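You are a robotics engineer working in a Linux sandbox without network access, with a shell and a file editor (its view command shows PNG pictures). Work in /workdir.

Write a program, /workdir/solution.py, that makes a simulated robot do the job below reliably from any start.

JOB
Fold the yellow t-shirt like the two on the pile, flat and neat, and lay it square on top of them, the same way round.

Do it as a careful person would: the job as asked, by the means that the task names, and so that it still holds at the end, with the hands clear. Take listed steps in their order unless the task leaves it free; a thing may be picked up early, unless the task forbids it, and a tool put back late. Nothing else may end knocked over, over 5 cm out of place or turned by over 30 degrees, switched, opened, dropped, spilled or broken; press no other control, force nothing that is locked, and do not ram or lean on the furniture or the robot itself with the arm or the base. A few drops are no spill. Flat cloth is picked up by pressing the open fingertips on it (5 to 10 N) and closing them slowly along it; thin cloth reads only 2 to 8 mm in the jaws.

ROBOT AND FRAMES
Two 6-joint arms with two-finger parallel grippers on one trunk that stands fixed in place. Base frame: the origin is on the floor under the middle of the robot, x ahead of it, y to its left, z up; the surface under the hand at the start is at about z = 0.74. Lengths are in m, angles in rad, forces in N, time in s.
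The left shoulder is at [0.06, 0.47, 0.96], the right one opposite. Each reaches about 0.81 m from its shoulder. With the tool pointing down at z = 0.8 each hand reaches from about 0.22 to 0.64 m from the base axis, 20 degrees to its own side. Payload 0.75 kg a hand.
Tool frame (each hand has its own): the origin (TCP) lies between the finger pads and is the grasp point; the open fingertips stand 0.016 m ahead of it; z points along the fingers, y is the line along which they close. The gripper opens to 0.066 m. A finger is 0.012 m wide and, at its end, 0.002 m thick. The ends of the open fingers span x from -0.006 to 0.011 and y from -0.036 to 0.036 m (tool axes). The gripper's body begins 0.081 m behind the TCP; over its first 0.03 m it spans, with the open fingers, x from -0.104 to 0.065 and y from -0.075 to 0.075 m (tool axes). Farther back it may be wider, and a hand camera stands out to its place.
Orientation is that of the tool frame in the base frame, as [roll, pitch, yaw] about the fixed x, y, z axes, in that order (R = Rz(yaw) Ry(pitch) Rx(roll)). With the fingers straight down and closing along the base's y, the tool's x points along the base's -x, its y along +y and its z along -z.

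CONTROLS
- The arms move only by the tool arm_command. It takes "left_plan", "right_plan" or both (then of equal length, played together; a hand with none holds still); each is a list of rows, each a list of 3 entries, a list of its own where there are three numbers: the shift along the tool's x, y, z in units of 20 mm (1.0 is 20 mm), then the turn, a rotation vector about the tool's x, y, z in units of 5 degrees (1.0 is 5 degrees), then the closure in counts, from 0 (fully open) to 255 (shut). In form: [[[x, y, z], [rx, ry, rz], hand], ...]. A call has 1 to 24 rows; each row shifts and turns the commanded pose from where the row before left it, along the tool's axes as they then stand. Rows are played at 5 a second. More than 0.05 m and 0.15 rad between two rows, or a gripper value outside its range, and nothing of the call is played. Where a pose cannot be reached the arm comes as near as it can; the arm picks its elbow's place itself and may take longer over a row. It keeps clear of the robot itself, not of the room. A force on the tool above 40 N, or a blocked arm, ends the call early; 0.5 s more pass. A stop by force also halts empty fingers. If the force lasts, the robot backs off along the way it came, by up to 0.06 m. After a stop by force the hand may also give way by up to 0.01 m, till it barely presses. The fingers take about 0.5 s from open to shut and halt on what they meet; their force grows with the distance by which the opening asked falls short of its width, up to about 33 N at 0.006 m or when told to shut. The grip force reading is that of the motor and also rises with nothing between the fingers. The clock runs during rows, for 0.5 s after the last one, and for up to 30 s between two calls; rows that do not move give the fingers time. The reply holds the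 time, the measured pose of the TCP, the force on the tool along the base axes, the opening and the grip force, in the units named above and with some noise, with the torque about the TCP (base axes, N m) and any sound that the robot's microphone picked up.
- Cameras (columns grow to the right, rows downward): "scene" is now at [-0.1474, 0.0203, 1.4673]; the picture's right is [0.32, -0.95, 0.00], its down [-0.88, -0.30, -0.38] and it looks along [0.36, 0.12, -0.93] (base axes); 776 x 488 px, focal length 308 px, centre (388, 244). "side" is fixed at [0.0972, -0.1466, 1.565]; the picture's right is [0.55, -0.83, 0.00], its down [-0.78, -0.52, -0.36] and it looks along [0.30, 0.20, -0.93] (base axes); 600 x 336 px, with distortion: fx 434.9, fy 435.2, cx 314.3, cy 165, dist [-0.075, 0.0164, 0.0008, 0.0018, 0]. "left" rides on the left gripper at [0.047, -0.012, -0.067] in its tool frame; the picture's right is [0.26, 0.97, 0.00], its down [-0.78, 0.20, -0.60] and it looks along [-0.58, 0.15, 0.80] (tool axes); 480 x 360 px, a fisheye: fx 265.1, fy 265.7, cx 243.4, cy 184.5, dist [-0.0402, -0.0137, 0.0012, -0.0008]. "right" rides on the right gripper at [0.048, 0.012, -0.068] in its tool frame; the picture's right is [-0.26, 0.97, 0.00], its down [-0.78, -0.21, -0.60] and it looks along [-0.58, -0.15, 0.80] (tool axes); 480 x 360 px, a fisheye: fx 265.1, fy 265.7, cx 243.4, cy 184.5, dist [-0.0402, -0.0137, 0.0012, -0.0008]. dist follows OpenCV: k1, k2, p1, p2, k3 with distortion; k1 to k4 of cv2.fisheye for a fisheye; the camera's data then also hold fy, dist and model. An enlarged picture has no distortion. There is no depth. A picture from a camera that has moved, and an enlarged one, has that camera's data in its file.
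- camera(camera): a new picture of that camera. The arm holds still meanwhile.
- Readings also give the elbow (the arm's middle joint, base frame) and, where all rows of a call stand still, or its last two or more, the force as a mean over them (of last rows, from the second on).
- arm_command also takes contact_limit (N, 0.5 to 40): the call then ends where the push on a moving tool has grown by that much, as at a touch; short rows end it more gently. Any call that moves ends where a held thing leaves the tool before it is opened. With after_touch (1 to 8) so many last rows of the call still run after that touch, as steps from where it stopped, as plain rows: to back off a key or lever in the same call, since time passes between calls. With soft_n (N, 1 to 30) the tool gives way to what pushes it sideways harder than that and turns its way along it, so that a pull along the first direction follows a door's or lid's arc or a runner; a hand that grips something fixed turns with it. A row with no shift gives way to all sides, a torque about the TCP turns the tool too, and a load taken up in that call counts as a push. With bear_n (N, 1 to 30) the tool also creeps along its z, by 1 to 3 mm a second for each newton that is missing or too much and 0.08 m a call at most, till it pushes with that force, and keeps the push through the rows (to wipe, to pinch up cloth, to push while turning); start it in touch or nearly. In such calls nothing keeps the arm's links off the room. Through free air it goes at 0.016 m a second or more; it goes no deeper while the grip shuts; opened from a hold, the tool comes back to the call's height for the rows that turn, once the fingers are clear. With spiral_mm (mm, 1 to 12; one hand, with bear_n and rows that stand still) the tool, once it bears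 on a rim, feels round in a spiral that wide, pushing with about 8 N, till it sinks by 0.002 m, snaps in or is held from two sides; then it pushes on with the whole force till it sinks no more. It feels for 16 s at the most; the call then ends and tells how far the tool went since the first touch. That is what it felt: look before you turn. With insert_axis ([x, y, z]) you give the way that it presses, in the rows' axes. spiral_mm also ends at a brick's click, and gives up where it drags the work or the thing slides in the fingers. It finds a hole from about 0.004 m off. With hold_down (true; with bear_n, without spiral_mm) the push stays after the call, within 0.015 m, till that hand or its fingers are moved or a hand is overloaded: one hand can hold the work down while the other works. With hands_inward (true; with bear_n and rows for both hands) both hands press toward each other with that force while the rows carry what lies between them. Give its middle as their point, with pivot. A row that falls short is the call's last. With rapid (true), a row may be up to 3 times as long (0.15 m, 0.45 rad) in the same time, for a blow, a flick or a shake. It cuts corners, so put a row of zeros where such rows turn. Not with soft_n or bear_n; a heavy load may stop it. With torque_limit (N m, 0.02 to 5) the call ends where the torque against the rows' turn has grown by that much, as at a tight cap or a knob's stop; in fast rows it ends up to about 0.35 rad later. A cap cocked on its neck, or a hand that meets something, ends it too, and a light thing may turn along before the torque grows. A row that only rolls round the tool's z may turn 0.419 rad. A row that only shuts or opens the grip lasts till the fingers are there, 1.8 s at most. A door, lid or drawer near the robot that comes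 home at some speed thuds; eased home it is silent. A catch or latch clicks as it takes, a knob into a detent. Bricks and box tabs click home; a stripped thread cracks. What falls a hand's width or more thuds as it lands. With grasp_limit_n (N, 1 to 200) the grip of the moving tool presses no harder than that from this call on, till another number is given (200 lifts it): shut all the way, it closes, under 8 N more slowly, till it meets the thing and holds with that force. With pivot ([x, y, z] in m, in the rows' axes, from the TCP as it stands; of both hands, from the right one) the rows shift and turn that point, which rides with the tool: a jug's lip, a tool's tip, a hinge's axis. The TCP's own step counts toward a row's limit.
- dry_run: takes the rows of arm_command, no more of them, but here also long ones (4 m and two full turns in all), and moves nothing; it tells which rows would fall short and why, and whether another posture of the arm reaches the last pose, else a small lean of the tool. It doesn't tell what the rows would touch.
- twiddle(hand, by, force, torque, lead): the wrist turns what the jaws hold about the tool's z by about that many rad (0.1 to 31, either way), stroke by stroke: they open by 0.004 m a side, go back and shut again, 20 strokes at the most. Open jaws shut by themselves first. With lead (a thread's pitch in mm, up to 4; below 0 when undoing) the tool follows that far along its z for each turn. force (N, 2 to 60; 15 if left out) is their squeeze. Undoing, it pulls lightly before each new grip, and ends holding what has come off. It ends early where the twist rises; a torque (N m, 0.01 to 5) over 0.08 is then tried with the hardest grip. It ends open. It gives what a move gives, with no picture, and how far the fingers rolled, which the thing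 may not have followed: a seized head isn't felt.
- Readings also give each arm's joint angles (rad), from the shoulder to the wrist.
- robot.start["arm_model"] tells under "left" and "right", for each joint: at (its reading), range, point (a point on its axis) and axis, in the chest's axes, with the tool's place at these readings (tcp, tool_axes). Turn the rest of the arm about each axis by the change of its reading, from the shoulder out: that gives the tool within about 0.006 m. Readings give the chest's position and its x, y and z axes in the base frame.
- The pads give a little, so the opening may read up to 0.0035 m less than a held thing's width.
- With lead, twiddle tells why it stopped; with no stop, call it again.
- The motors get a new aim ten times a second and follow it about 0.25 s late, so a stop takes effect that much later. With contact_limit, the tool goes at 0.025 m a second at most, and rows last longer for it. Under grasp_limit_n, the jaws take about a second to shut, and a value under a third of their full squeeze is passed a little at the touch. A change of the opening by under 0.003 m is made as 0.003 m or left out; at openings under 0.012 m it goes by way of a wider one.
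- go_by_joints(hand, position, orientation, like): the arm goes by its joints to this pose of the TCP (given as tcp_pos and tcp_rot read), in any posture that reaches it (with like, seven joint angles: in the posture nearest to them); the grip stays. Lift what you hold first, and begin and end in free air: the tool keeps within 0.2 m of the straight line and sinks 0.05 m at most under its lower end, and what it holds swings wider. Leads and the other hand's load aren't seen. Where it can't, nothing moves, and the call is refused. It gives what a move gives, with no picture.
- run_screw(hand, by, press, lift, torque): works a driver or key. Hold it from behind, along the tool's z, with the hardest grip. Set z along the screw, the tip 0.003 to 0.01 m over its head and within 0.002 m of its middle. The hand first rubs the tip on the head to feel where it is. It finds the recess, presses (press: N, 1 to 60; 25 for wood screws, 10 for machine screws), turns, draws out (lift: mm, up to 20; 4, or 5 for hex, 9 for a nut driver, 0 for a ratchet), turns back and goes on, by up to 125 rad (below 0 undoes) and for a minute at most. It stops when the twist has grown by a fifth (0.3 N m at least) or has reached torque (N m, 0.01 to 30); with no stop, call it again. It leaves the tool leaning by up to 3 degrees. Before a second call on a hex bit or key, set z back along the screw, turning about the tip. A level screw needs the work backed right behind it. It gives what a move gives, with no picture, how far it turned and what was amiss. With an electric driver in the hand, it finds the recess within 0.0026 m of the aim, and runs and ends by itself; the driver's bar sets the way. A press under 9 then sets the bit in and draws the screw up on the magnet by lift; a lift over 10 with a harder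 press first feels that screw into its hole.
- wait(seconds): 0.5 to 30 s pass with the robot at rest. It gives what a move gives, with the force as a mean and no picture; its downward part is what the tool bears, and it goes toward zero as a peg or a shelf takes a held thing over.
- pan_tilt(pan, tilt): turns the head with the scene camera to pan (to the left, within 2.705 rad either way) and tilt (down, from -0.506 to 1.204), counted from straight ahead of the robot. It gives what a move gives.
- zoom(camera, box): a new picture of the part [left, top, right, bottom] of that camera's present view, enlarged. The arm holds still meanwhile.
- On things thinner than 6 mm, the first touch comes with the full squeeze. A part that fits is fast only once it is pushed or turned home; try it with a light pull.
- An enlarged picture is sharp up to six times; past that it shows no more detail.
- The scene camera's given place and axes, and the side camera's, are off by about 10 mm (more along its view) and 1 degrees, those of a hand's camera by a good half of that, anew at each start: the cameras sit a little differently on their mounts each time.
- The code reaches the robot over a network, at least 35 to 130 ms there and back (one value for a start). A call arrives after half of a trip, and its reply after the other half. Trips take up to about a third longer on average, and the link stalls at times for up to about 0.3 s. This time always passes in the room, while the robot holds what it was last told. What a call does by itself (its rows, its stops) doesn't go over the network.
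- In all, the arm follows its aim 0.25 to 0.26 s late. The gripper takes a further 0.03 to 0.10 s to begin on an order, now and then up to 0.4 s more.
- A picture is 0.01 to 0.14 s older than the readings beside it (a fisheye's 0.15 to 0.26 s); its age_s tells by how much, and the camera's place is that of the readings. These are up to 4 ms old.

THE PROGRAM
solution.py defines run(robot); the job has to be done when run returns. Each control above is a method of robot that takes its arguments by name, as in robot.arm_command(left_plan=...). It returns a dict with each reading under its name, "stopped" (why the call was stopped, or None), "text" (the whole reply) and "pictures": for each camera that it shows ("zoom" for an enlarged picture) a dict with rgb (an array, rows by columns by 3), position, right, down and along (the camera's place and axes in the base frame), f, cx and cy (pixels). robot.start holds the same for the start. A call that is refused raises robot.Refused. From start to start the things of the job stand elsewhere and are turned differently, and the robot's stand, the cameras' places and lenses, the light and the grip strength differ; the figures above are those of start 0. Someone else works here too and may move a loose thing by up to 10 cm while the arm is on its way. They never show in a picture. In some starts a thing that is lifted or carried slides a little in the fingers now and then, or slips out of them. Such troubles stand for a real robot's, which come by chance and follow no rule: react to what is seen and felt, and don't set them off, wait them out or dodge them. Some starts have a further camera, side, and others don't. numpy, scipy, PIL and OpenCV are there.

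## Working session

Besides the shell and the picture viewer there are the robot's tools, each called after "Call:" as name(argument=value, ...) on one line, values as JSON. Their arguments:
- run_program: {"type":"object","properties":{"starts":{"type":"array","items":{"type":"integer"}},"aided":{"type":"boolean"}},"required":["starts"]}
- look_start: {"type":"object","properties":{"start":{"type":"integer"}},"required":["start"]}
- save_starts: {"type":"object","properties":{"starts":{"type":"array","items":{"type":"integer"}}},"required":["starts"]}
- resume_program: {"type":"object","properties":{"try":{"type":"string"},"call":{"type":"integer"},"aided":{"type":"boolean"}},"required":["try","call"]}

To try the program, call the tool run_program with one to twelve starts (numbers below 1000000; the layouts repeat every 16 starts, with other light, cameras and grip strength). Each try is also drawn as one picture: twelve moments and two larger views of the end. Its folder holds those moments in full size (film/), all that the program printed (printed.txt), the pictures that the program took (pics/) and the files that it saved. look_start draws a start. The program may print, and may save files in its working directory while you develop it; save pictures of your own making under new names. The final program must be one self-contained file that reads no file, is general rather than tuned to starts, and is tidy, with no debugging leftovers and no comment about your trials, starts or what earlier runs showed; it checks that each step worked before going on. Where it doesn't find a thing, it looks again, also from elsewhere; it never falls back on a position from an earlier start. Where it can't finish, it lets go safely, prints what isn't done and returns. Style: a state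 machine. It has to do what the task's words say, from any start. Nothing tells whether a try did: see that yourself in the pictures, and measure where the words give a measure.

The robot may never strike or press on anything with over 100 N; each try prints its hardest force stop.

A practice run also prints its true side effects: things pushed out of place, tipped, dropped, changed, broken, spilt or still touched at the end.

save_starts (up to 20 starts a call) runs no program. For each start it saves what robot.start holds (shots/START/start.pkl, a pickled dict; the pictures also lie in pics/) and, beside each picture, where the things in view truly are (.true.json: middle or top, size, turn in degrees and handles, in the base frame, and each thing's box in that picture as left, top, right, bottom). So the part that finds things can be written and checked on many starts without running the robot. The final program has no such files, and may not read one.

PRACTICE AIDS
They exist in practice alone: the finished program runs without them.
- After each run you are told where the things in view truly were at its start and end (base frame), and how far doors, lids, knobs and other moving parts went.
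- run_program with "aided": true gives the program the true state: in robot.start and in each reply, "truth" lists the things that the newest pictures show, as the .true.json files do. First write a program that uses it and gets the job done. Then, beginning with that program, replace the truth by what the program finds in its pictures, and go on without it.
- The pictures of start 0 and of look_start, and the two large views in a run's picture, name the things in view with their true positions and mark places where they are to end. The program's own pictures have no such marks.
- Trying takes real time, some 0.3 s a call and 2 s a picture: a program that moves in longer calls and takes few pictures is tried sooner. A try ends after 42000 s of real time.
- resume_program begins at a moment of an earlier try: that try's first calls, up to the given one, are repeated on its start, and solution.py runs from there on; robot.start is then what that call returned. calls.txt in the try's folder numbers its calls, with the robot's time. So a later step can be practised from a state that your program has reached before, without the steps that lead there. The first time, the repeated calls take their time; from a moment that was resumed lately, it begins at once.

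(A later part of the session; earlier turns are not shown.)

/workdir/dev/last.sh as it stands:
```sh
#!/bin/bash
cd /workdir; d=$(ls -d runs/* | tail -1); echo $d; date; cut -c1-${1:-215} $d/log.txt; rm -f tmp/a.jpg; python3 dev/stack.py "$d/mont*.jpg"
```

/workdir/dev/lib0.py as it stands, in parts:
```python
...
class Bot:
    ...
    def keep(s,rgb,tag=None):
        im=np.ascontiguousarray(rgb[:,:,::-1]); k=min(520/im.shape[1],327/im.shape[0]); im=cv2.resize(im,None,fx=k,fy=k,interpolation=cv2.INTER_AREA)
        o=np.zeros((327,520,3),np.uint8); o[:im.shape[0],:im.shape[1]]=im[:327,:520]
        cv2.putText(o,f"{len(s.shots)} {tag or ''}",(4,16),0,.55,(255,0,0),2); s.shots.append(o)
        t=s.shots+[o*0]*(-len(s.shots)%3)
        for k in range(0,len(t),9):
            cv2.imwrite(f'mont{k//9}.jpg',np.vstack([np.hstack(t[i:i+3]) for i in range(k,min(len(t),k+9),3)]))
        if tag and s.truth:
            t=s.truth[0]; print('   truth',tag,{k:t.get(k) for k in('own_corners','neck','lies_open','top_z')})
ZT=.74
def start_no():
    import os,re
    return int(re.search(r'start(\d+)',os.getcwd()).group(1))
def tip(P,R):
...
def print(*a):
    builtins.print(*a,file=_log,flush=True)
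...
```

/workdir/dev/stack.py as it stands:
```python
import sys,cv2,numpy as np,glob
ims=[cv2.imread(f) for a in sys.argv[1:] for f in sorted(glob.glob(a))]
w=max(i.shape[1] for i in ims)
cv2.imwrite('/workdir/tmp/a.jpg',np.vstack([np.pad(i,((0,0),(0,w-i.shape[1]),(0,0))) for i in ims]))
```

View /workdir/tmp/a.jpg

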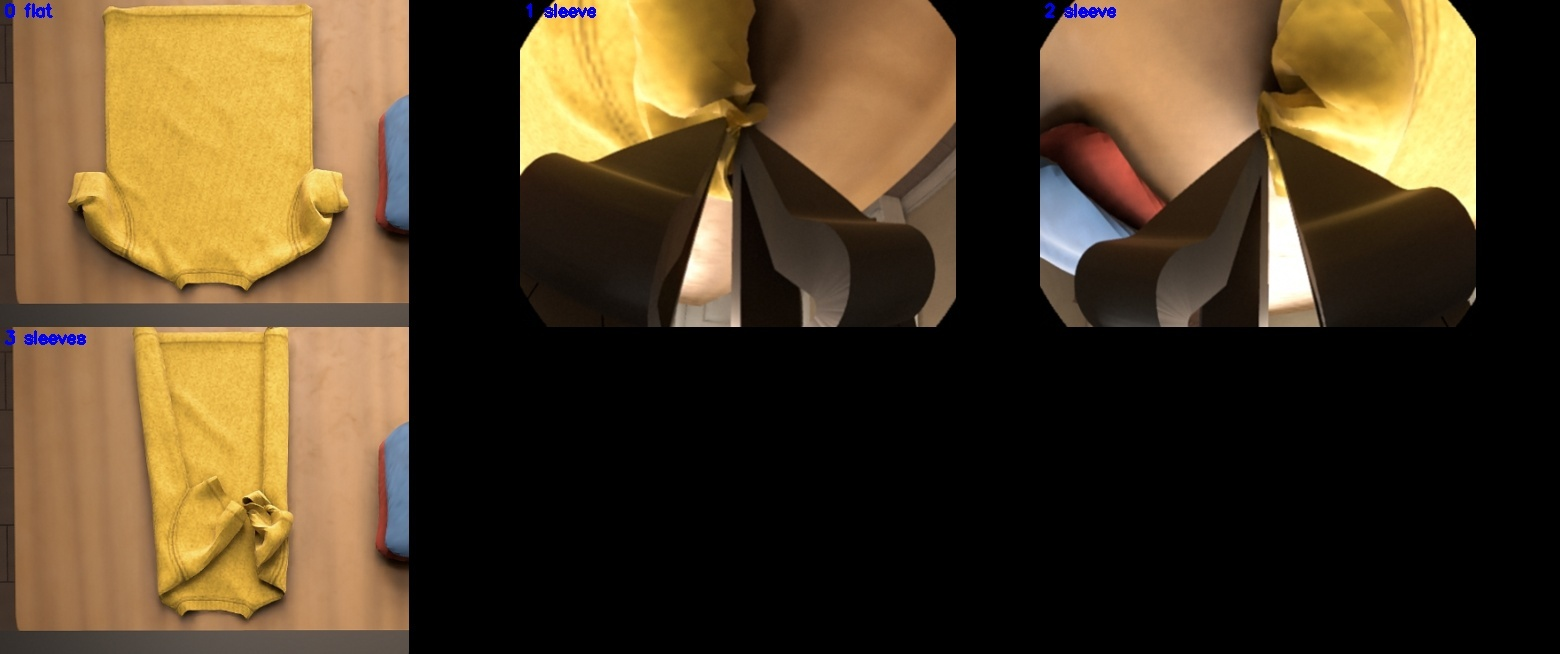

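```bash
cd /workdir
mkdir -p dev/src; cat > dev/src/a_base.py <<'E'
"""Spread a crumpled t-shirt, fold it like the shirts on the pile and lay it on top of them.

The shirt is opened by hanging it from two far ends, then hung by its shoulders and laid face
down. Both sleeves are folded in, which takes the sides along, and the collar end is folded over
the hem end. One hand then carries the packet by its fold to the pile. Each step starts from a
new picture, and each result is measured before the next step begins.
"""
from collections import namedtuple

import cv2
import numpy as np
from scipy.optimize import least_squares
from scipy.spatial import cKDTree
from scipy.spatial.transform import Rotation

HANDS = ("left", "right")
UP = np.array([0.0, 0.0, 1.0])
TABLE_Z = 0.74
HEAD_TILT = 0.85

# The robot.
SHOULDER = {"left": np.array([0.06, 0.47, 0.96]), "right": np.array([0.06, -0.47, 0.96])}
UPPER_ARM, FOREARM = 0.3058, 0.300
LOWEST_UPPER_ARM = np.radians(9.7)
FINGERTIP = np.array([0.002, 0.0, 0.016])       # from the TCP, tool axes
WRIST = np.array([-0.002, 0.0, -0.2157])        # from the fingertip, tool axes
FULL_OPENING = 0.066
DECK_X, DECK_Z = 0.175, 0.84                    # front edge and top of the robot's own deck
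STEEPEST_PITCH = 0.8
# Outer points of a hand, from the fingertip in tool axes.
HAND_HULL = np.array([[x, y * side, z] for side in (-1, 1) for x, y, z in (
    (0.018, 0.030, -0.040), (-0.018, 0.030, -0.040), (0.030, 0.045, -0.070), (-0.030, 0.045, -0.070),
    (0.035, 0.075, -0.097), (-0.035, 0.075, -0.097), (0.063, 0.020, -0.076), (0.040, 0.075, -0.130),
    (-0.080, 0.025, -0.100), (-0.125, 0.025, -0.105), (-0.125, 0.025, -0.150), (-0.045, 0.040, -0.216),
    (0.045, 0.040, -0.216))])


class StepFailed(Exception):
    """A step did not work; the state machine lets go and looks again."""


# ---------------------------------------------------------------- geometry

def unit(v):
    v = np.asarray(v, float)
    return v / np.linalg.norm(v)


def heading(angle):
    return np.array([np.cos(angle), np.sin(angle)])


def angle_of(v):
    return np.arctan2(v[1], v[0])


def left_of(v):
    return np.array([-v[1], v[0]])


def wrap(angle, period=2 * np.pi):
    return (angle + period / 2) % period - period / 2


def at(xy, height):
    """The point that lies so high over a place on the table."""
    return np.array([xy[0], xy[1], TABLE_Z + height])


def depth_in(polygon, points):
    """How far points lie inside a convex polygon (below zero: outside)."""
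    edges = np.roll(polygon, -1, axis=0) - polygon
    normals = np.stack([-edges[:, 1], edges[:, 0]], 1) / np.linalg.norm(edges, axis=1)[:, None]
    if (polygon.mean(0) - polygon[0]) @ normals[0] < 0:
        normals = -normals
    return (np.asarray(points)[..., :2] @ normals.T - (polygon * normals).sum(1)).min(-1)


class Frame:
    """Axes on the table: v runs from a garment's collar toward its hem, u across it."""

    def __init__(self, origin, along):
        self.origin = np.asarray(origin, float)
        self.v = unit(along)
        self.u = left_of(self.v)

    def world(self, uv):
        return self.origin + np.asarray(uv, float) @ np.array([self.u, self.v])

    def local(self, xy):
        return (np.asarray(xy)[..., :2] - self.origin) @ np.array([self.u, self.v]).T


# ---------------------------------------------------------------- reach

def tool_rotation(yaw, pitch=0.0):
    """Fingers down, closing across the heading yaw, and pitched to point along that heading."""
    return Rotation.from_euler("ZY", [yaw, np.pi - pitch])


def azimuth(hand, point):
    return angle_of(np.asarray(point)[:2] - SHOULDER[hand][:2])


def wrist_range(height):
    """How far from the shoulder's axis the wrist gets at a height over the shoulder."""
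    straight = np.sqrt(np.maximum((UPPER_ARM + FOREARM - 0.005) ** 2 - height ** 2, 0))
    drop = np.maximum(UPPER_ARM * np.sin(LOWEST_UPPER_ARM) - height, 0)
    bent = UPPER_ARM * np.cos(LOWEST_UPPER_ARM) + np.sqrt(np.maximum(FOREARM ** 2 - drop ** 2, 0))
    return np.minimum(straight, bent)


def reach_margin(hand, tip, rot):
    wrist = tip + rot.apply(WRIST) - SHOULDER[hand]
    return wrist_range(wrist[..., 2]) - np.hypot(wrist[..., 0], wrist[..., 1])


def longest_tilt(height):
    """The tool's tilt that reaches farthest with the hand still clear of the table."""
    return np.interp(height, [0.0, 0.02, 0.06, 0.15, 0.45], [STEEPEST_PITCH, 0.9, 1.05, 1.15, 1.5])


def best_margin(hand, xy, height):
    """The reach to spare at places over the table when the tool tilts as far as it may."""
    tilt = longest_tilt(height)
    wrist_height = TABLE_Z + height - WRIST[2] * np.cos(tilt) - SHOULDER[hand][2]
    limit = wrist_range(wrist_height) - WRIST[2] * np.sin(tilt)
    return limit - np.linalg.norm(np.asarray(xy) - SHOULDER[hand][:2], axis=-1)


def leaned(hand, tip, rot):
    """The orientation nearest to rot in which the hand reaches tip."""
    if reach_margin(hand, tip, rot) >= 0:
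        return rot
    tilt = longest_tilt(tip[2] - TABLE_Z)
    goal = np.r_[heading(azimuth(hand, tip)) * np.sin(tilt), -np.cos(tilt)]
    fingers = rot.apply(UP)
    turn = unit(np.cross(fingers, goal) + 1e-9) * np.arccos(np.clip(fingers @ goal, -1, 1))
    options = Rotation.from_rotvec(np.linspace(0, 1, 41)[:, None] * turn) * rot
    reached = np.flatnonzero(reach_margin(hand, tip, options) >= 0)
    if not len(reached):
        raise StepFailed(f"the {hand} hand cannot reach {np.round(tip, 3)}")
    return options[int(reached[0])]


def hand_points(tip, rot):
    return tip + rot.apply(HAND_HULL)


def hands_gap(first, second):
    """The free distance between two hands, each given as (tip, rot), along the line between them."""
    a, b = hand_points(*first), hand_points(*second)
    line = unit((b.mean(0) - a.mean(0)) * [1, 1, 0])
    return (b @ line).min() - (a @ line).max()


# ---------------------------------------------------------------- arms

Waypoint = namedtuple("Waypoint", "tip rot opening", defaults=(None, None, None))


class Arms:
    """Moves both hands through fingertip waypoints and keeps track of what they were told."""

    def __init__(self, robot):
        self.robot = robot
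        self.reading = robot.start
        self.aim = {hand: self.measured(hand) for hand in HANDS}

    def measured(self, hand):
        rot = Rotation.from_euler("xyz", self.reading[f"{hand}_tcp_rot"])
        tip = np.array(self.reading[f"{hand}_tcp_pos"]) + rot.apply(FINGERTIP)
        return Waypoint(tip, rot, self.reading[f"{hand}_opening"])

    def lag(self, hand):
        return self.measured(hand).tip - self.aim[hand].tip

    def move(self, routes, speed=0.24):
        """Routes maps hands to equally many waypoints; what a waypoint leaves out is kept."""
        last = {hand: self.aim[hand] for hand in routes}
        steps = []
        for targets in zip(*routes.values()):
            goal = {hand: Waypoint(*(old if new is None else new for old, new in zip(last[hand], target)))
                    for hand, target in zip(routes, targets)}
            steps += self._between(last, goal, speed * 0.2)
            last = goal
        last = {hand: self.aim[hand] for hand in routes}
        rows = []
        for step in steps:
            goal = {hand: w._replace(rot=leaned(hand, w.tip, w.rot)) for hand, w in step.items()}
            rows += self._between(last, goal, 0.0485)
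            last = goal
        for first in range(0, len(rows), 24):
            self._play(rows[first:first + 24])

    @staticmethod
    def _between(start, goal, longest):
        turns = {hand: (start[hand].rot.inv() * goal[hand].rot).as_rotvec() for hand in goal}
        count = 1
        for hand, turn in turns.items():
            way = np.linalg.norm(goal[hand].tip - start[hand].tip)
            angle = np.linalg.norm(turn)
            count = max(count, (way + 0.016 * angle) / 0.0495, way / longest - 1e-6, angle / 0.147)
        count = int(np.ceil(count))
        return [{hand: Waypoint(start[hand].tip + (goal[hand].tip - start[hand].tip) * share,
                                start[hand].rot * Rotation.from_rotvec(turn * share), goal[hand].opening)
                 for hand, turn in turns.items()} for share in np.arange(1, count + 1) / count]

    def _play(self, rows):
        plans = {}
        for hand in rows[0]:
            plan, old = [], self.aim[hand]
            for new in (row[hand] for row in rows):
                shift = new.tip - new.rot.apply(FINGERTIP) - old.tip + old.rot.apply(FINGERTIP)
                closure = np.clip(255 * (1 - new.opening / FULL_OPENING), 0, 255)
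                plan.append([(old.rot.inv().apply(shift) / 0.02).tolist(),
                             ((old.rot.inv() * new.rot).as_rotvec() / np.radians(5)).tolist(), int(closure)])
                old = new
            plans[f"{hand}_plan"] = plan
        self.reading = self.robot.arm_command(**plans)
        self.aim.update(rows[-1])
        log_move(self, rows)  #D
        astray = any(np.linalg.norm(self.lag(hand)) > 0.04 for hand in rows[0])
        if self.reading["stopped"] or "short" in self.reading["text"] or astray:
            log("   TEXT", [l for l in self.reading["text"].splitlines() if not l.startswith(("left_", "right_", "chest", "head"))])  #D
            for hand in rows[0]:
                self.aim[hand] = self.measured(hand)._replace(opening=self.aim[hand].opening)
            raise StepFailed(self.reading["stopped"] or "a hand fell short of its way")
E
cat > dev/src/z_debug.py <<'E'
import time as _time, os as _os, pickle as _pickle
np.set_printoptions(precision=3, suppress=True, linewidth=200)
_t0 = _time.time(); _logf = open('log.txt', 'a'); _shots = []
def log(*a): print(*a, file=_logf, flush=True)
def log_move(arms, rows):
    r = arms.reading
    log(f"  . t={r['time_s']} real={_time.time()-_t0:.0f} n={len(rows)}", *[f"{h[0]}:{arms.measured(h).tip} lag{np.round(arms.lag(h)*1000).astype(int)} F{np.round(r[h+'_ft_force']).astype(int)} o={r[h+'_opening']*1000:.1f}" for h in rows[0]])
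def log_truth(reply, tag=''):
    t = [x for x in reply.get('truth') or [] if 'own_corners' in x]
    if t: log('   truth', tag, t[0]['own_corners'], t[0]['neck'], 'open', t[0]['lies_open'], 'top', t[0]['top_z'])
def keep(rgb, tag='', S=390):
    im = np.ascontiguousarray(rgb[:, :, ::-1]); cv2.imwrite(f'v{len(_shots):02d}_{tag.split(" ")[0]}.jpg', im); k = min(S/im.shape[1], S/im.shape[0])
    im = cv2.resize(im, None, fx=k, fy=k, interpolation=cv2.INTER_AREA)[:S, :S]
    o = np.zeros((S, S, 3), np.uint8); o[:im.shape[0], :im.shape[1]] = im
    cv2.putText(o, f"{len(_shots)} {tag}", (3, 14), 0, .48, (255, 0, 0), 2); _shots.append(o)
    t = _shots + [o*0]*(-len(_shots) % 4)
    cv2.imwrite('mont0.jpg', np.vstack([np.hstack(t[i:i+4]) for i in range(0, len(t), 4)]))
def dump(name, obj): _pickle.dump(obj, open(name + '.pkl', 'wb'))
def start_no():
    import re; return int(re.search(r'start(\d+)', _os.getcwd()).group(1))
E
cat > dev/build.py <<'E'
"""build.py final | dev [extra.py]  -> solution.py ;  lib -> dev/sol.py"""
import sys,glob,re
mode=sys.argv[1]
parts=[open(f).read() for f in sorted(glob.glob('/workdir/dev/src/[a-y]*.py'))]
src='\n\n'.join(parts)
if mode=='final':
    src=''.join(l for l in src.splitlines(True) if not l.rstrip().endswith('#D'))
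else:
    src+='\n\n'+open('/workdir/dev/src/z_debug.py').read()
    for f in sys.argv[2:]: src+='\n\n'+open(f).read()
compile(src,'solution.py','exec')
open('/workdir/dev/sol.py' if mode=='lib' else '/workdir/solution.py','w').write(src)
E
cat > dev/x_cal.py <<'E'
def run(robot):
    A=Arms(robot); robot.pan_tilt(pan=0.0,tilt=HEAD_TILT); cam=robot.camera(camera='scene')['pictures']['scene']; D={'truth':robot.start['truth'],'obs':[],'touch':[]}
    def zoom(P,half):
        d=np.array(P)-cam['position']; z=d@cam['along']; u=cam['cx']+cam['f']*d@cam['right']/z; v=cam['cy']+cam['f']*d@cam['down']/z; w=half*cam['f']/z
        return robot.zoom(camera='scene',box=[int(u-w),int(v-w*.62),int(u+w),int(v+w*.62)])['pictures']['zoom']
    A.move({'left':[Waypoint(at([.22,.55],.28),tool_rotation(-.3,.2),0)],'right':[Waypoint(at([.22,-.55],.28),tool_rotation(.3,.2),0)]})
    D['wide']=zoom([.45,0,.74],.62); D['heap']=zoom(D['truth'][0]['centre'],.25); D['pile']=zoom(D['truth'][1]['centre'],.2)
    def obs():
        m={h:A.measured(h) for h in HANDS}; a,b=m['left'].tip,m['right'].tip
        D['obs'].append((zoom((a+b)/2,abs(a[1]-b[1])/2+.08),{h:(m[h].tip,m[h].rot.as_matrix()) for h in HANDS}))
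    for l,r,yaw,p,z in [([.33,.15],[.33,-.12],1.5,.7,.1),([.55,.12],[.55,-.12],1.3,.75,.1),([.42,.3],[.42,-.3],1.5,.6,.09),([.4,.1],[.4,-.1],1.4,.8,.3),([.4,.2],[.4,-.15],.0,.0,.1)]:
        A.move({'left':[Waypoint(at(l,z),tool_rotation(-yaw,p))],'right':[Waypoint(at(r,z),tool_rotation(yaw,p))]}); obs()
    c=np.array(D['truth'][0]['centre'][:2])
    for h,xy,yaw,p in [('left',c+[-.03,.18],-1.4,.3),('left',c+[.05,.19],-.2,.2),('left',[.62,.22],-.5,.5),('right',[.64,-.08],.6,.7),('right',[.69,-.33],.3,.4)]:
        R=tool_rotation(yaw,p)
        A.move({h:[Waypoint(at(xy,.12),R,.03),Waypoint(at(xy,.025))]}); A.move({h:[Waypoint(at(xy,-.011))]},speed=.08)
        D['touch'].append((h,A.measured(h).tip,A.lag(h),A.reading[h+'_ft_force'])); log('TOUCH',*D['touch'][-1])
        A.move({h:[Waypoint(at(xy,.12))]})
    dump('data',D)
    try:
        A.move({'right':[Waypoint(at([.45,-.3],.25),tool_rotation(0,0))]})
        r=robot.arm_command(right_plan=[[[-2,0,0],[0,0,0],100]]*10); log(r['stopped'],[l for l in r['text'].splitlines() if not l.startswith(("left_", "chest", "head"))])
        r=robot.arm_command(right_plan=[[[2,0,0],[0,0,0],100]]*2); log(r['right_tcp_pos'])
    except Exception as e: log(e)
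E
python3 dev/build.py dev dev/x_cal.py
```

```text
(no output)
```

Call:
run_program(starts=[20,5,9,11,12,14], aided=true)

```text
start 20: the program crashed; ended at 30 s after 24 calls; force stops 1, the hardest at 40 N; side effects: none; picture: runs/010_start20/film.png
truly, at the start (base frame, m): yellow t-shirt middle [0.391, -0.001, 0.763], its own corners (two of the hem, then the upper outer ends) [[0.3, -0.007, 0.742], [0.36, -0.076, 0.755], [0.432, -0.097, 0.752], [0.372, 0.105, 0.741]], the middle of its top edge [0.491, -0.052, 0.755], 24% lying open; folded blue t-shirt middle [0.399, -0.245, 0.77], turned -92.0 degrees; folded red t-shirt middle [0.404, -0.24, 0.75], turned -95.0 degrees
truly, at the end (base frame, m): yellow t-shirt middle [0.391, -0.001, 0.763], its own corners (two of the hem, then the upper outer ends) [[0.3, -0.007, 0.742], [0.36, -0.076, 0.755], [0.432, -0.097, 0.752], [0.372, 0.105, 0.741]], the middle of its top edge [0.491, -0.052, 0.755], 24% lying open; folded blue t-shirt middle [0.399, -0.245, 0.77], turned -92.0 degrees; folded red t-shirt middle [0.404, -0.24, 0.75], turned -95.0 degrees
Traceback (most recent call last):
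  File "solution.py", line 268, in run
    A.move({h:[Waypoint(at(xy,.12),R,.03),Waypoint(at(xy,.025))]}); A.move({h:[Waypoint(at(xy,-.011))]},speed=.08)
                                                                    ~~~~~~^^^^^^^^^^^^^^^^^^^^^^^^^^^^^^^^^^^^^^^^
  File "solution.py", line 194, in move
    self._play(rows[first:first + 24])
    ~~~~~~~~~~^^^^^^^^^^^^^^^^^^^^^^^^
  File "solution.py", line 228, in _play
    raise StepFailed(self.reading["stopped"] or "a hand fell short of its way")
<run_path>.StepFailed: stopped in row 3 (left hand): the force on the tool passed its limit at 40 N (the readings are from after the stop); the commanded pose is now the measured one

start 5: the program crashed; ended at 33 s after 27 calls; force stops 1, the hardest at 40 N; side effects: none; picture: runs/010_start5/film.png
truly, at the start (base frame, m): yellow t-shirt middle [0.442, 0.005, 0.763], its own corners (two of the hem, then the upper outer ends) [[0.364, -0.043, 0.742], [0.45, -0.075, 0.755], [0.523, -0.06, 0.751], [0.375, 0.089, 0.741]], the middle of its top edge [0.554, 0.009, 0.755], 24% lying open; folded blue t-shirt middle [0.397, -0.277, 0.77], turned -92.0 degrees; folded red t-shirt middle [0.403, -0.272, 0.75], turned -94.0 degrees
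truly, at the end (base frame, m): yellow t-shirt middle [0.442, 0.005, 0.763], its own corners (two of the hem, then the upper outer ends) [[0.364, -0.043, 0.742], [0.45, -0.075, 0.755], [0.523, -0.06, 0.751], [0.375, 0.089, 0.741]], the middle of its top edge [0.554, 0.009, 0.755], 24% lying open; folded red t-shirt middle [0.403, -0.272, 0.75], turned -94.0 degrees; folded blue t-shirt middle [0.397, -0.277, 0.77], turned -92.0 degrees
Traceback (most recent call last):
  File "solution.py", line 268, in run
    A.move({h:[Waypoint(at(xy,.12),R,.03),Waypoint(at(xy,.025))]}); A.move({h:[Waypoint(at(xy,-.011))]},speed=.08)
                                                                    ~~~~~~^^^^^^^^^^^^^^^^^^^^^^^^^^^^^^^^^^^^^^^^
  File "solution.py", line 194, in move
    self._play(rows[first:first + 24])
    ~~~~~~~~~~^^^^^^^^^^^^^^^^^^^^^^^^
  File "solution.py", line 228, in _play
    raise StepFailed(self.reading["stopped"] or "a hand fell short of its way")
<run_path>.StepFailed: stopped in row 3 (right hand): the force on the tool passed its limit at 40 N (the readings are from after the stop); the commanded pose is now the measured one

start 9: the program ran to its end; ended at 44 s after 34 calls; force stops 0; side effects: none; picture: runs/010_start9/film.png
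truly, at the start (base frame, m): yellow t-shirt middle [0.379, -0.071, 0.763], its own corners (two of the hem, then the upper outer ends) [[0.293, -0.102, 0.742], [0.37, -0.151, 0.755], [0.445, -0.151, 0.752], [0.331, 0.025, 0.741]], the middle of its top edge [0.489, -0.091, 0.755], 24% lying open; folded blue t-shirt middle [0.375, -0.293, 0.77], turned -79.0 degrees; folded red t-shirt middle [0.379, -0.283, 0.75], turned -81.0 degrees
truly, at the end (base frame, m): yellow t-shirt middle [0.379, -0.071, 0.763], its own corners (two of the hem, then the upper outer ends) [[0.293, -0.102, 0.742], [0.37, -0.151, 0.755], [0.445, -0.151, 0.752], [0.331, 0.025, 0.741]], the middle of its top edge [0.489, -0.091, 0.755], 24% lying open; folded blue t-shirt middle [0.375, -0.293, 0.77], turned -79.0 degrees; folded red t-shirt middle [0.379, -0.283, 0.75], turned -81.0 degrees

start 11: the program ran to its end; ended at 43 s after 34 calls; force stops 0; side effects: none; picture: runs/010_start11/film.png
truly, at the start (base frame, m): yellow t-shirt middle [0.419, 0.001, 0.763], its own corners (two of the hem, then the upper outer ends) [[0.33, 0.018, 0.742], [0.371, -0.064, 0.755], [0.435, -0.102, 0.752], [0.428, 0.108, 0.741]], the middle of its top edge [0.504, -0.073, 0.755], 24% lying open; folded blue t-shirt middle [0.34, -0.284, 0.77], turned -104.0 degrees; folded red t-shirt middle [0.344, -0.281, 0.75], turned -106.0 degrees
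truly, at the end (base frame, m): yellow t-shirt middle [0.419, 0.001, 0.763], its own corners (two of the hem, then the upper outer ends) [[0.33, 0.018, 0.742], [0.371, -0.064, 0.755], [0.435, -0.102, 0.752], [0.428, 0.108, 0.741]], the middle of its top edge [0.504, -0.073, 0.755], 24% lying open; folded blue t-shirt middle [0.34, -0.284, 0.77], turned -104.0 degrees; folded red t-shirt middle [0.344, -0.281, 0.75], turned -106.0 degrees

start 12: the program crashed; ended at 33 s after 27 calls; force stops 1, the hardest at 46 N; side effects: none; picture: runs/010_start12/film.png
truly, at the start (base frame, m): yellow t-shirt middle [0.398, 0.009, 0.763], its own corners (two of the hem, then the upper outer ends) [[0.308, 0.024, 0.742], [0.352, -0.057, 0.755], [0.418, -0.093, 0.752], [0.403, 0.117, 0.741]], the middle of its top edge [0.486, -0.062, 0.755], 24% lying open; folded blue t-shirt middle [0.447, -0.284, 0.77], turned -83.0 degrees; folded red t-shirt middle [0.452, -0.275, 0.75], turned -85.0 degrees
truly, at the end (base frame, m): yellow t-shirt middle [0.398, 0.009, 0.763], its own corners (two of the hem, then the upper outer ends) [[0.308, 0.024, 0.742], [0.352, -0.057, 0.755], [0.418, -0.093, 0.752], [0.403, 0.117, 0.741]], the middle of its top edge [0.486, -0.062, 0.755], 24% lying open; folded red t-shirt middle [0.452, -0.275, 0.75], turned -85.0 degrees; folded blue t-shirt middle [0.447, -0.284, 0.77], turned -83.0 degrees
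Traceback (most recent call last):
  File "solution.py", line 268, in run
    A.move({h:[Waypoint(at(xy,.12),R,.03),Waypoint(at(xy,.025))]}); A.move({h:[Waypoint(at(xy,-.011))]},speed=.08)
                                                                    ~~~~~~^^^^^^^^^^^^^^^^^^^^^^^^^^^^^^^^^^^^^^^^
  File "solution.py", line 194, in move
    self._play(rows[first:first + 24])
    ~~~~~~~~~~^^^^^^^^^^^^^^^^^^^^^^^^
  File "solution.py", line 228, in _play
    raise StepFailed(self.reading["stopped"] or "a hand fell short of its way")
<run_path>.StepFailed: stopped in row 3 (right hand): the force on the tool passed its limit at 46 N (the readings are from after the stop); the commanded pose is now the measured one

start 14: the program crashed; ended at 38 s after 30 calls; force stops 1, the hardest at 40 N; side effects: none; picture: runs/010_start14/film.png
truly, at the start (base frame, m): yellow t-shirt middle [0.432, -0.044, 0.763], its own corners (two of the hem, then the upper outer ends) [[0.341, -0.05, 0.742], [0.401, -0.119, 0.755], [0.471, -0.138, 0.753], [0.413, 0.062, 0.741]], the middle of its top edge [0.532, -0.095, 0.755], 23% lying open; folded blue t-shirt middle [0.449, -0.237, 0.77], turned -83.0 degrees; folded red t-shirt middle [0.454, -0.228, 0.75], turned -85.0 degrees
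truly, at the end (base frame, m): yellow t-shirt middle [0.432, -0.044, 0.763], its own corners (two of the hem, then the upper outer ends) [[0.341, -0.05, 0.742], [0.401, -0.119, 0.755], [0.471, -0.138, 0.753], [0.413, 0.062, 0.741]], the middle of its top edge [0.532, -0.095, 0.755], 23% lying open; folded red t-shirt middle [0.454, -0.228, 0.75], turned -85.0 degrees; folded blue t-shirt middle [0.449, -0.237, 0.77], turned -83.0 degrees
Traceback (most recent call last):
  File "solution.py", line 268, in run
    A.move({h:[Waypoint(at(xy,.12),R,.03),Waypoint(at(xy,.025))]}); A.move({h:[Waypoint(at(xy,-.011))]},speed=.08)
                                                                    ~~~~~~^^^^^^^^^^^^^^^^^^^^^^^^^^^^^^^^^^^^^^^^
  File "solution.py", line 194, in move
    self._play(rows[first:first + 24])
    ~~~~~~~~~~^^^^^^^^^^^^^^^^^^^^^^^^
  File "solution.py", line 228, in _play
    raise StepFailed(self.reading["stopped"] or "a hand fell short of its way")
<run_path>.StepFailed: stopped in row 3 (right hand): the force on the tool passed its limit at 40 N (the readings are from after the stop); the commanded pose is now the measured one
```

```bash
cd /workdir; for d in runs/010*; do echo $d; grep -E "TOUCH|TEXT" $d/log.txt | cut -c1-130; done; tail -2 runs/010_start20/log.txt
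```

```text
runs/010_start11
TOUCH left [0.392 0.179 0.742] [ 0.003 -0.002  0.013] [-9.4, 9.2, 25.0]
TOUCH left [0.471 0.187 0.741] [ 0.002 -0.004  0.012] [-5.2, 3.6, 17.7]
TOUCH left [0.624 0.218 0.741] [ 0.004 -0.002  0.012] [-11.5, 5.7, 14.8]
TOUCH right [ 0.644 -0.081  0.742] [ 0.004 -0.001  0.013] [-16.7, -10.5, 12.6]
TOUCH right [ 0.693 -0.33   0.742] [0.003 0.    0.013] [-5.0, -0.8, 13.6]
runs/010_start12
TOUCH left [0.372 0.185 0.743] [ 0.004 -0.004  0.014] [-6.7, 9.4, 29.7]
TOUCH left [0.45  0.196 0.741] [ 0.002 -0.003  0.012] [-5.1, 3.0, 22.4]
TOUCH left [0.621 0.218 0.742] [ 0.001 -0.002  0.013] [-19.7, 8.9, 18.7]
   TEXT ['time_s: 33.1', "right joints allow a turn about the tool's z of: [3.142, -2.967]", 'stops so far: 1, the hardest at 46 N
runs/010_start14
TOUCH left [0.404 0.13  0.742] [ 0.002 -0.006  0.013] [-6.7, 7.1, 22.5]
TOUCH left [0.484 0.141 0.742] [ 0.002 -0.005  0.013] [-6.9, 4.9, 18.3]
TOUCH left [0.62  0.22  0.743] [-0.     0.     0.014] [-18.4, 8.7, 18.4]
TOUCH right [ 0.642 -0.077  0.747] [0.002 0.003 0.018] [-18.0, -12.6, 16.5]
   TEXT ['time_s: 38.3', "right joints allow a turn about the tool's z of: [3.142, -2.793]", 'stops so far: 1, the hardest at 40 N
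runs/010_start20
TOUCH left [0.364 0.176 0.742] [ 0.003 -0.003  0.013] [-9.4, 9.8, 29.8]
TOUCH left [0.443 0.185 0.741] [ 0.002 -0.004  0.012] [-6.2, 4.3, 21.0]
   TEXT ['time_s: 30.0', "left joints allow a turn about the tool's z of: [2.793, -3.142]", 'stops so far: 1, the hardest at 40 N'
runs/010_start5
TOUCH left [0.415 0.181 0.74 ] [ 0.003 -0.004  0.011] [-4.7, 5.5, 22.5]
TOUCH left [0.497 0.192 0.74 ] [ 0.005 -0.003  0.011] [-7.3, 4.2, 18.2]
TOUCH left [0.62  0.215 0.741] [-0.    -0.005  0.012] [-17.9, 5.9, 18.0]
   TEXT ['time_s: 33.3', "right joints allow a turn about the tool's z of: [3.142, -2.967]", 'stops so far: 1, the hardest at 40 N
runs/010_start9
TOUCH left [0.351 0.109 0.741] [ 0.002 -0.     0.012] [-8.8, 12.8, 23.9]
TOUCH left [0.429 0.114 0.742] [ 0.    -0.005  0.013] [-9.2, 7.9, 21.6]
TOUCH left [0.622 0.217 0.744] [ 0.002 -0.003  0.015] [-15.6, 7.7, 19.2]
TOUCH right [ 0.644 -0.077  0.744] [0.004 0.003 0.015] [-16.5, -11.1, 14.5]
TOUCH right [ 0.692 -0.329  0.742] [0.002 0.001 0.013] [-19.0, -5.2, 15.2]
  . t=30.0 real=84 n=3 l:[0.62  0.219 0.745] lag[ 0 -1 16] F[-1  0  3] o=29.8
   TEXT ['time_s: 30.0', "left joints allow a turn about the tool's z of: [2.793, -3.142]", 'stops so far: 1, the hardest at 40 N', 'stopped in row 3 (left hand): the force on the tool passed its limit at 40 N (the readings are from after the stop); the commanded pose is now the measured one']
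```

```bash
cd /workdir; ls; ls dev dev/src runs; cat dev/src/a_base.py
```

```text
dev
pics
runs
shots
solution.py
start0
tmp
dev:
__pycache__
build.py
last.sh
lib0.py
src
stack.py
x_cal.py

dev/src:
a_base.py
z_debug.py

runs:
002_start4
003_start4
004_start20
004_start36
004_start4
004_start52
005_start0
005_start1
005_start10
005_start11
005_start13
005_start14
005_start15
005_start2
005_start3
005_start5
005_start7
005_start8
006_start20
006_start36
006_start4
006_start52
006_start68
006_start84
009_start20
010_start11
010_start12
010_start14
010_start20
010_start5
010_start9
"""Spread a crumpled t-shirt, fold it like the shirts on the pile and lay it on top of them.

The shirt is opened by hanging it from two far ends, then hung by its shoulders and laid face
down. Both sleeves are folded in, which takes the sides along, and the collar end is folded over
the hem end. One hand then carries the packet by its fold to the pile. Each step starts from a
new picture, and each result is measured before the next step begins.
"""
from collections import namedtuple

import cv2
import numpy as np
from scipy.optimize import least_squares
from scipy.spatial import cKDTree
from scipy.spatial.transform import Rotation

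HANDS = ("left", "right")
UP = np.array([0.0, 0.0, 1.0])
TABLE_Z = 0.74
HEAD_TILT = 0.85

# The robot.
SHOULDER = {"left": np.array([0.06, 0.47, 0.96]), "right": np.array([0.06, -0.47, 0.96])}
UPPER_ARM, FOREARM = 0.3058, 0.300
LOWEST_UPPER_ARM = np.radians(9.7)
FINGERTIP = np.array([0.002, 0.0, 0.016])       # from the TCP, tool axes
WRIST = np.array([-0.002, 0.0, -0.2157])        # from the fingertip, tool axes
FULL_OPENING = 0.066
DECK_X, DECK_Z = 0.175, 0.84                    # front edge and top of the robot's own deck
STEEPEST_PITCH = 0.8
# Outer points of a hand, from the fingertip in tool axes.
HAND_HULL = np.array([[x, y * side, z] for side in (-1, 1) for x, y, z in (
    (0.018, 0.030, -0.040), (-0.018, 0.030, -0.040), (0.030, 0.045, -0.070), (-0.030, 0.045, -0.070),
    (0.035, 0.075, -0.097), (-0.035, 0.075, -0.097), (0.063, 0.020, -0.076), (0.040, 0.075, -0.130),
    (-0.080, 0.025, -0.100), (-0.125, 0.025, -0.105), (-0.125, 0.025, -0.150), (-0.045, 0.040, -0.216),
    (0.045, 0.040, -0.216))])


class StepFailed(Exception):
    """A step did not work; the state machine lets go and looks again."""


# ---------------------------------------------------------------- geometry

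def unit(v):
    v = np.asarray(v, float)
    return v / np.linalg.norm(v)


def heading(angle):
    return np.array([np.cos(angle), np.sin(angle)])


def angle_of(v):
    return np.arctan2(v[1], v[0])


def left_of(v):
    return np.array([-v[1], v[0]])


def wrap(angle, period=2 * np.pi):
    return (angle + period / 2) % period - period / 2


def at(xy, height):
    """The point that lies so high over a place on the table."""
    return np.array([xy[0], xy[1], TABLE_Z + height])


def depth_in(polygon, points):
    """How far points lie inside a convex polygon (below zero: outside)."""
    edges = np.roll(polygon, -1, axis=0) - polygon
    normals = np.stack([-edges[:, 1], edges[:, 0]], 1) / np.linalg.norm(edges, axis=1)[:, None]
    if (polygon.mean(0) - polygon[0]) @ normals[0] < 0:
        normals = -normals
    return (np.asarray(points)[..., :2] @ normals.T - (polygon * normals).sum(1)).min(-1)


class Frame:
    """Axes on the table: v runs from a garment's collar toward its hem, u across it."""

    def __init__(self, origin, along):
        self.origin = np.asarray(origin, float)
        self.v = unit(along)
        self.u = left_of(self.v)

    def world(self, uv):
        return self.origin + np.asarray(uv, float) @ np.array([self.u, self.v])

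    def local(self, xy):
        return (np.asarray(xy)[..., :2] - self.origin) @ np.array([self.u, self.v]).T


# ---------------------------------------------------------------- reach

def tool_rotation(yaw, pitch=0.0):
    """Fingers down, closing across the heading yaw, and pitched to point along that heading."""
    return Rotation.from_euler("ZY", [yaw, np.pi - pitch])


def azimuth(hand, point):
    return angle_of(np.asarray(point)[:2] - SHOULDER[hand][:2])


def wrist_range(height):
    """How far from the shoulder's axis the wrist gets at a height over the shoulder."""
    straight = np.sqrt(np.maximum((UPPER_ARM + FOREARM - 0.005) ** 2 - height ** 2, 0))
    drop = np.maximum(UPPER_ARM * np.sin(LOWEST_UPPER_ARM) - height, 0)
    bent = UPPER_ARM * np.cos(LOWEST_UPPER_ARM) + np.sqrt(np.maximum(FOREARM ** 2 - drop ** 2, 0))
    return np.minimum(straight, bent)


def reach_margin(hand, tip, rot):
    wrist = tip + rot.apply(WRIST) - SHOULDER[hand]
    return wrist_range(wrist[..., 2]) - np.hypot(wrist[..., 0], wrist[..., 1])


def longest_tilt(height):
    """The tool's tilt that reaches farthest with the hand still clear of the table."""
    return np.interp(height, [0.0, 0.02, 0.06, 0.15, 0.45], [STEEPEST_PITCH, 0.9, 1.05, 1.15, 1.5])


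def best_margin(hand, xy, height):
    """The reach to spare at places over the table when the tool tilts as far as it may."""
    tilt = longest_tilt(height)
    wrist_height = TABLE_Z + height - WRIST[2] * np.cos(tilt) - SHOULDER[hand][2]
    limit = wrist_range(wrist_height) - WRIST[2] * np.sin(tilt)
    return limit - np.linalg.norm(np.asarray(xy) - SHOULDER[hand][:2], axis=-1)


def leaned(hand, tip, rot):
    """The orientation nearest to rot in which the hand reaches tip."""
    if reach_margin(hand, tip, rot) >= 0:
        return rot
    tilt = longest_tilt(tip[2] - TABLE_Z)
    goal = np.r_[heading(azimuth(hand, tip)) * np.sin(tilt), -np.cos(tilt)]
    fingers = rot.apply(UP)
    turn = unit(np.cross(fingers, goal) + 1e-9) * np.arccos(np.clip(fingers @ goal, -1, 1))
    options = Rotation.from_rotvec(np.linspace(0, 1, 41)[:, None] * turn) * rot
    reached = np.flatnonzero(reach_margin(hand, tip, options) >= 0)
    if not len(reached):
        raise StepFailed(f"the {hand} hand cannot reach {np.round(tip, 3)}")
    return options[int(reached[0])]


def hand_points(tip, rot):
    return tip + rot.apply(HAND_HULL)


def hands_gap(first, second):
    """The free distance between two hands, each given as (tip, rot), along the line between them."""
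    a, b = hand_points(*first), hand_points(*second)
    line = unit((b.mean(0) - a.mean(0)) * [1, 1, 0])
    return (b @ line).min() - (a @ line).max()


# ---------------------------------------------------------------- arms

Waypoint = namedtuple("Waypoint", "tip rot opening", defaults=(None, None, None))


class Arms:
    """Moves both hands through fingertip waypoints and keeps track of what they were told."""

    def __init__(self, robot):
        self.robot = robot
        self.reading = robot.start
        self.aim = {hand: self.measured(hand) for hand in HANDS}

    def measured(self, hand):
        rot = Rotation.from_euler("xyz", self.reading[f"{hand}_tcp_rot"])
        tip = np.array(self.reading[f"{hand}_tcp_pos"]) + rot.apply(FINGERTIP)
        return Waypoint(tip, rot, self.reading[f"{hand}_opening"])

    def lag(self, hand):
        return self.measured(hand).tip - self.aim[hand].tip

    def move(self, routes, speed=0.24):
        """Routes maps hands to equally many waypoints; what a waypoint leaves out is kept."""
        last = {hand: self.aim[hand] for hand in routes}
        steps = []
        for targets in zip(*routes.values()):
            goal = {hand: Waypoint(*(old if new is None else new for old, new in zip(last[hand], target)))
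                    for hand, target in zip(routes, targets)}
            steps += self._between(last, goal, speed * 0.2)
            last = goal
        last = {hand: self.aim[hand] for hand in routes}
        rows = []
        for step in steps:
            goal = {hand: w._replace(rot=leaned(hand, w.tip, w.rot)) for hand, w in step.items()}
            rows += self._between(last, goal, 0.0485)
            last = goal
        for first in range(0, len(rows), 24):
            self._play(rows[first:first + 24])

    @staticmethod
    def _between(start, goal, longest):
        turns = {hand: (start[hand].rot.inv() * goal[hand].rot).as_rotvec() for hand in goal}
        count = 1
        for hand, turn in turns.items():
            way = np.linalg.norm(goal[hand].tip - start[hand].tip)
            angle = np.linalg.norm(turn)
            count = max(count, (way + 0.016 * angle) / 0.0495, way / longest - 1e-6, angle / 0.147)
        count = int(np.ceil(count))
        return [{hand: Waypoint(start[hand].tip + (goal[hand].tip - start[hand].tip) * share,
                                start[hand].rot * Rotation.from_rotvec(turn * share), goal[hand].opening)
                 for hand, turn in turns.items()} for share in np.arange(1, count + 1) / count]

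    def _play(self, rows):
        plans = {}
        for hand in rows[0]:
            plan, old = [], self.aim[hand]
            for new in (row[hand] for row in rows):
                shift = new.tip - new.rot.apply(FINGERTIP) - old.tip + old.rot.apply(FINGERTIP)
                closure = np.clip(255 * (1 - new.opening / FULL_OPENING), 0, 255)
                plan.append([(old.rot.inv().apply(shift) / 0.02).tolist(),
                             ((old.rot.inv() * new.rot).as_rotvec() / np.radians(5)).tolist(), int(closure)])
                old = new
            plans[f"{hand}_plan"] = plan
        self.reading = self.robot.arm_command(**plans)
        self.aim.update(rows[-1])
        log_move(self, rows)  #D
        astray = any(np.linalg.norm(self.lag(hand)) > 0.04 for hand in rows[0])
        if self.reading["stopped"] or "short" in self.reading["text"] or astray:
            log("   TEXT", [l for l in self.reading["text"].splitlines() if not l.startswith(("left_", "right_", "chest", "head"))])  #D
            for hand in rows[0]:
                self.aim[hand] = self.measured(hand)._replace(opening=self.aim[hand].opening)
            raise StepFailed(self.reading["stopped"] or "a hand fell short of its way")
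```

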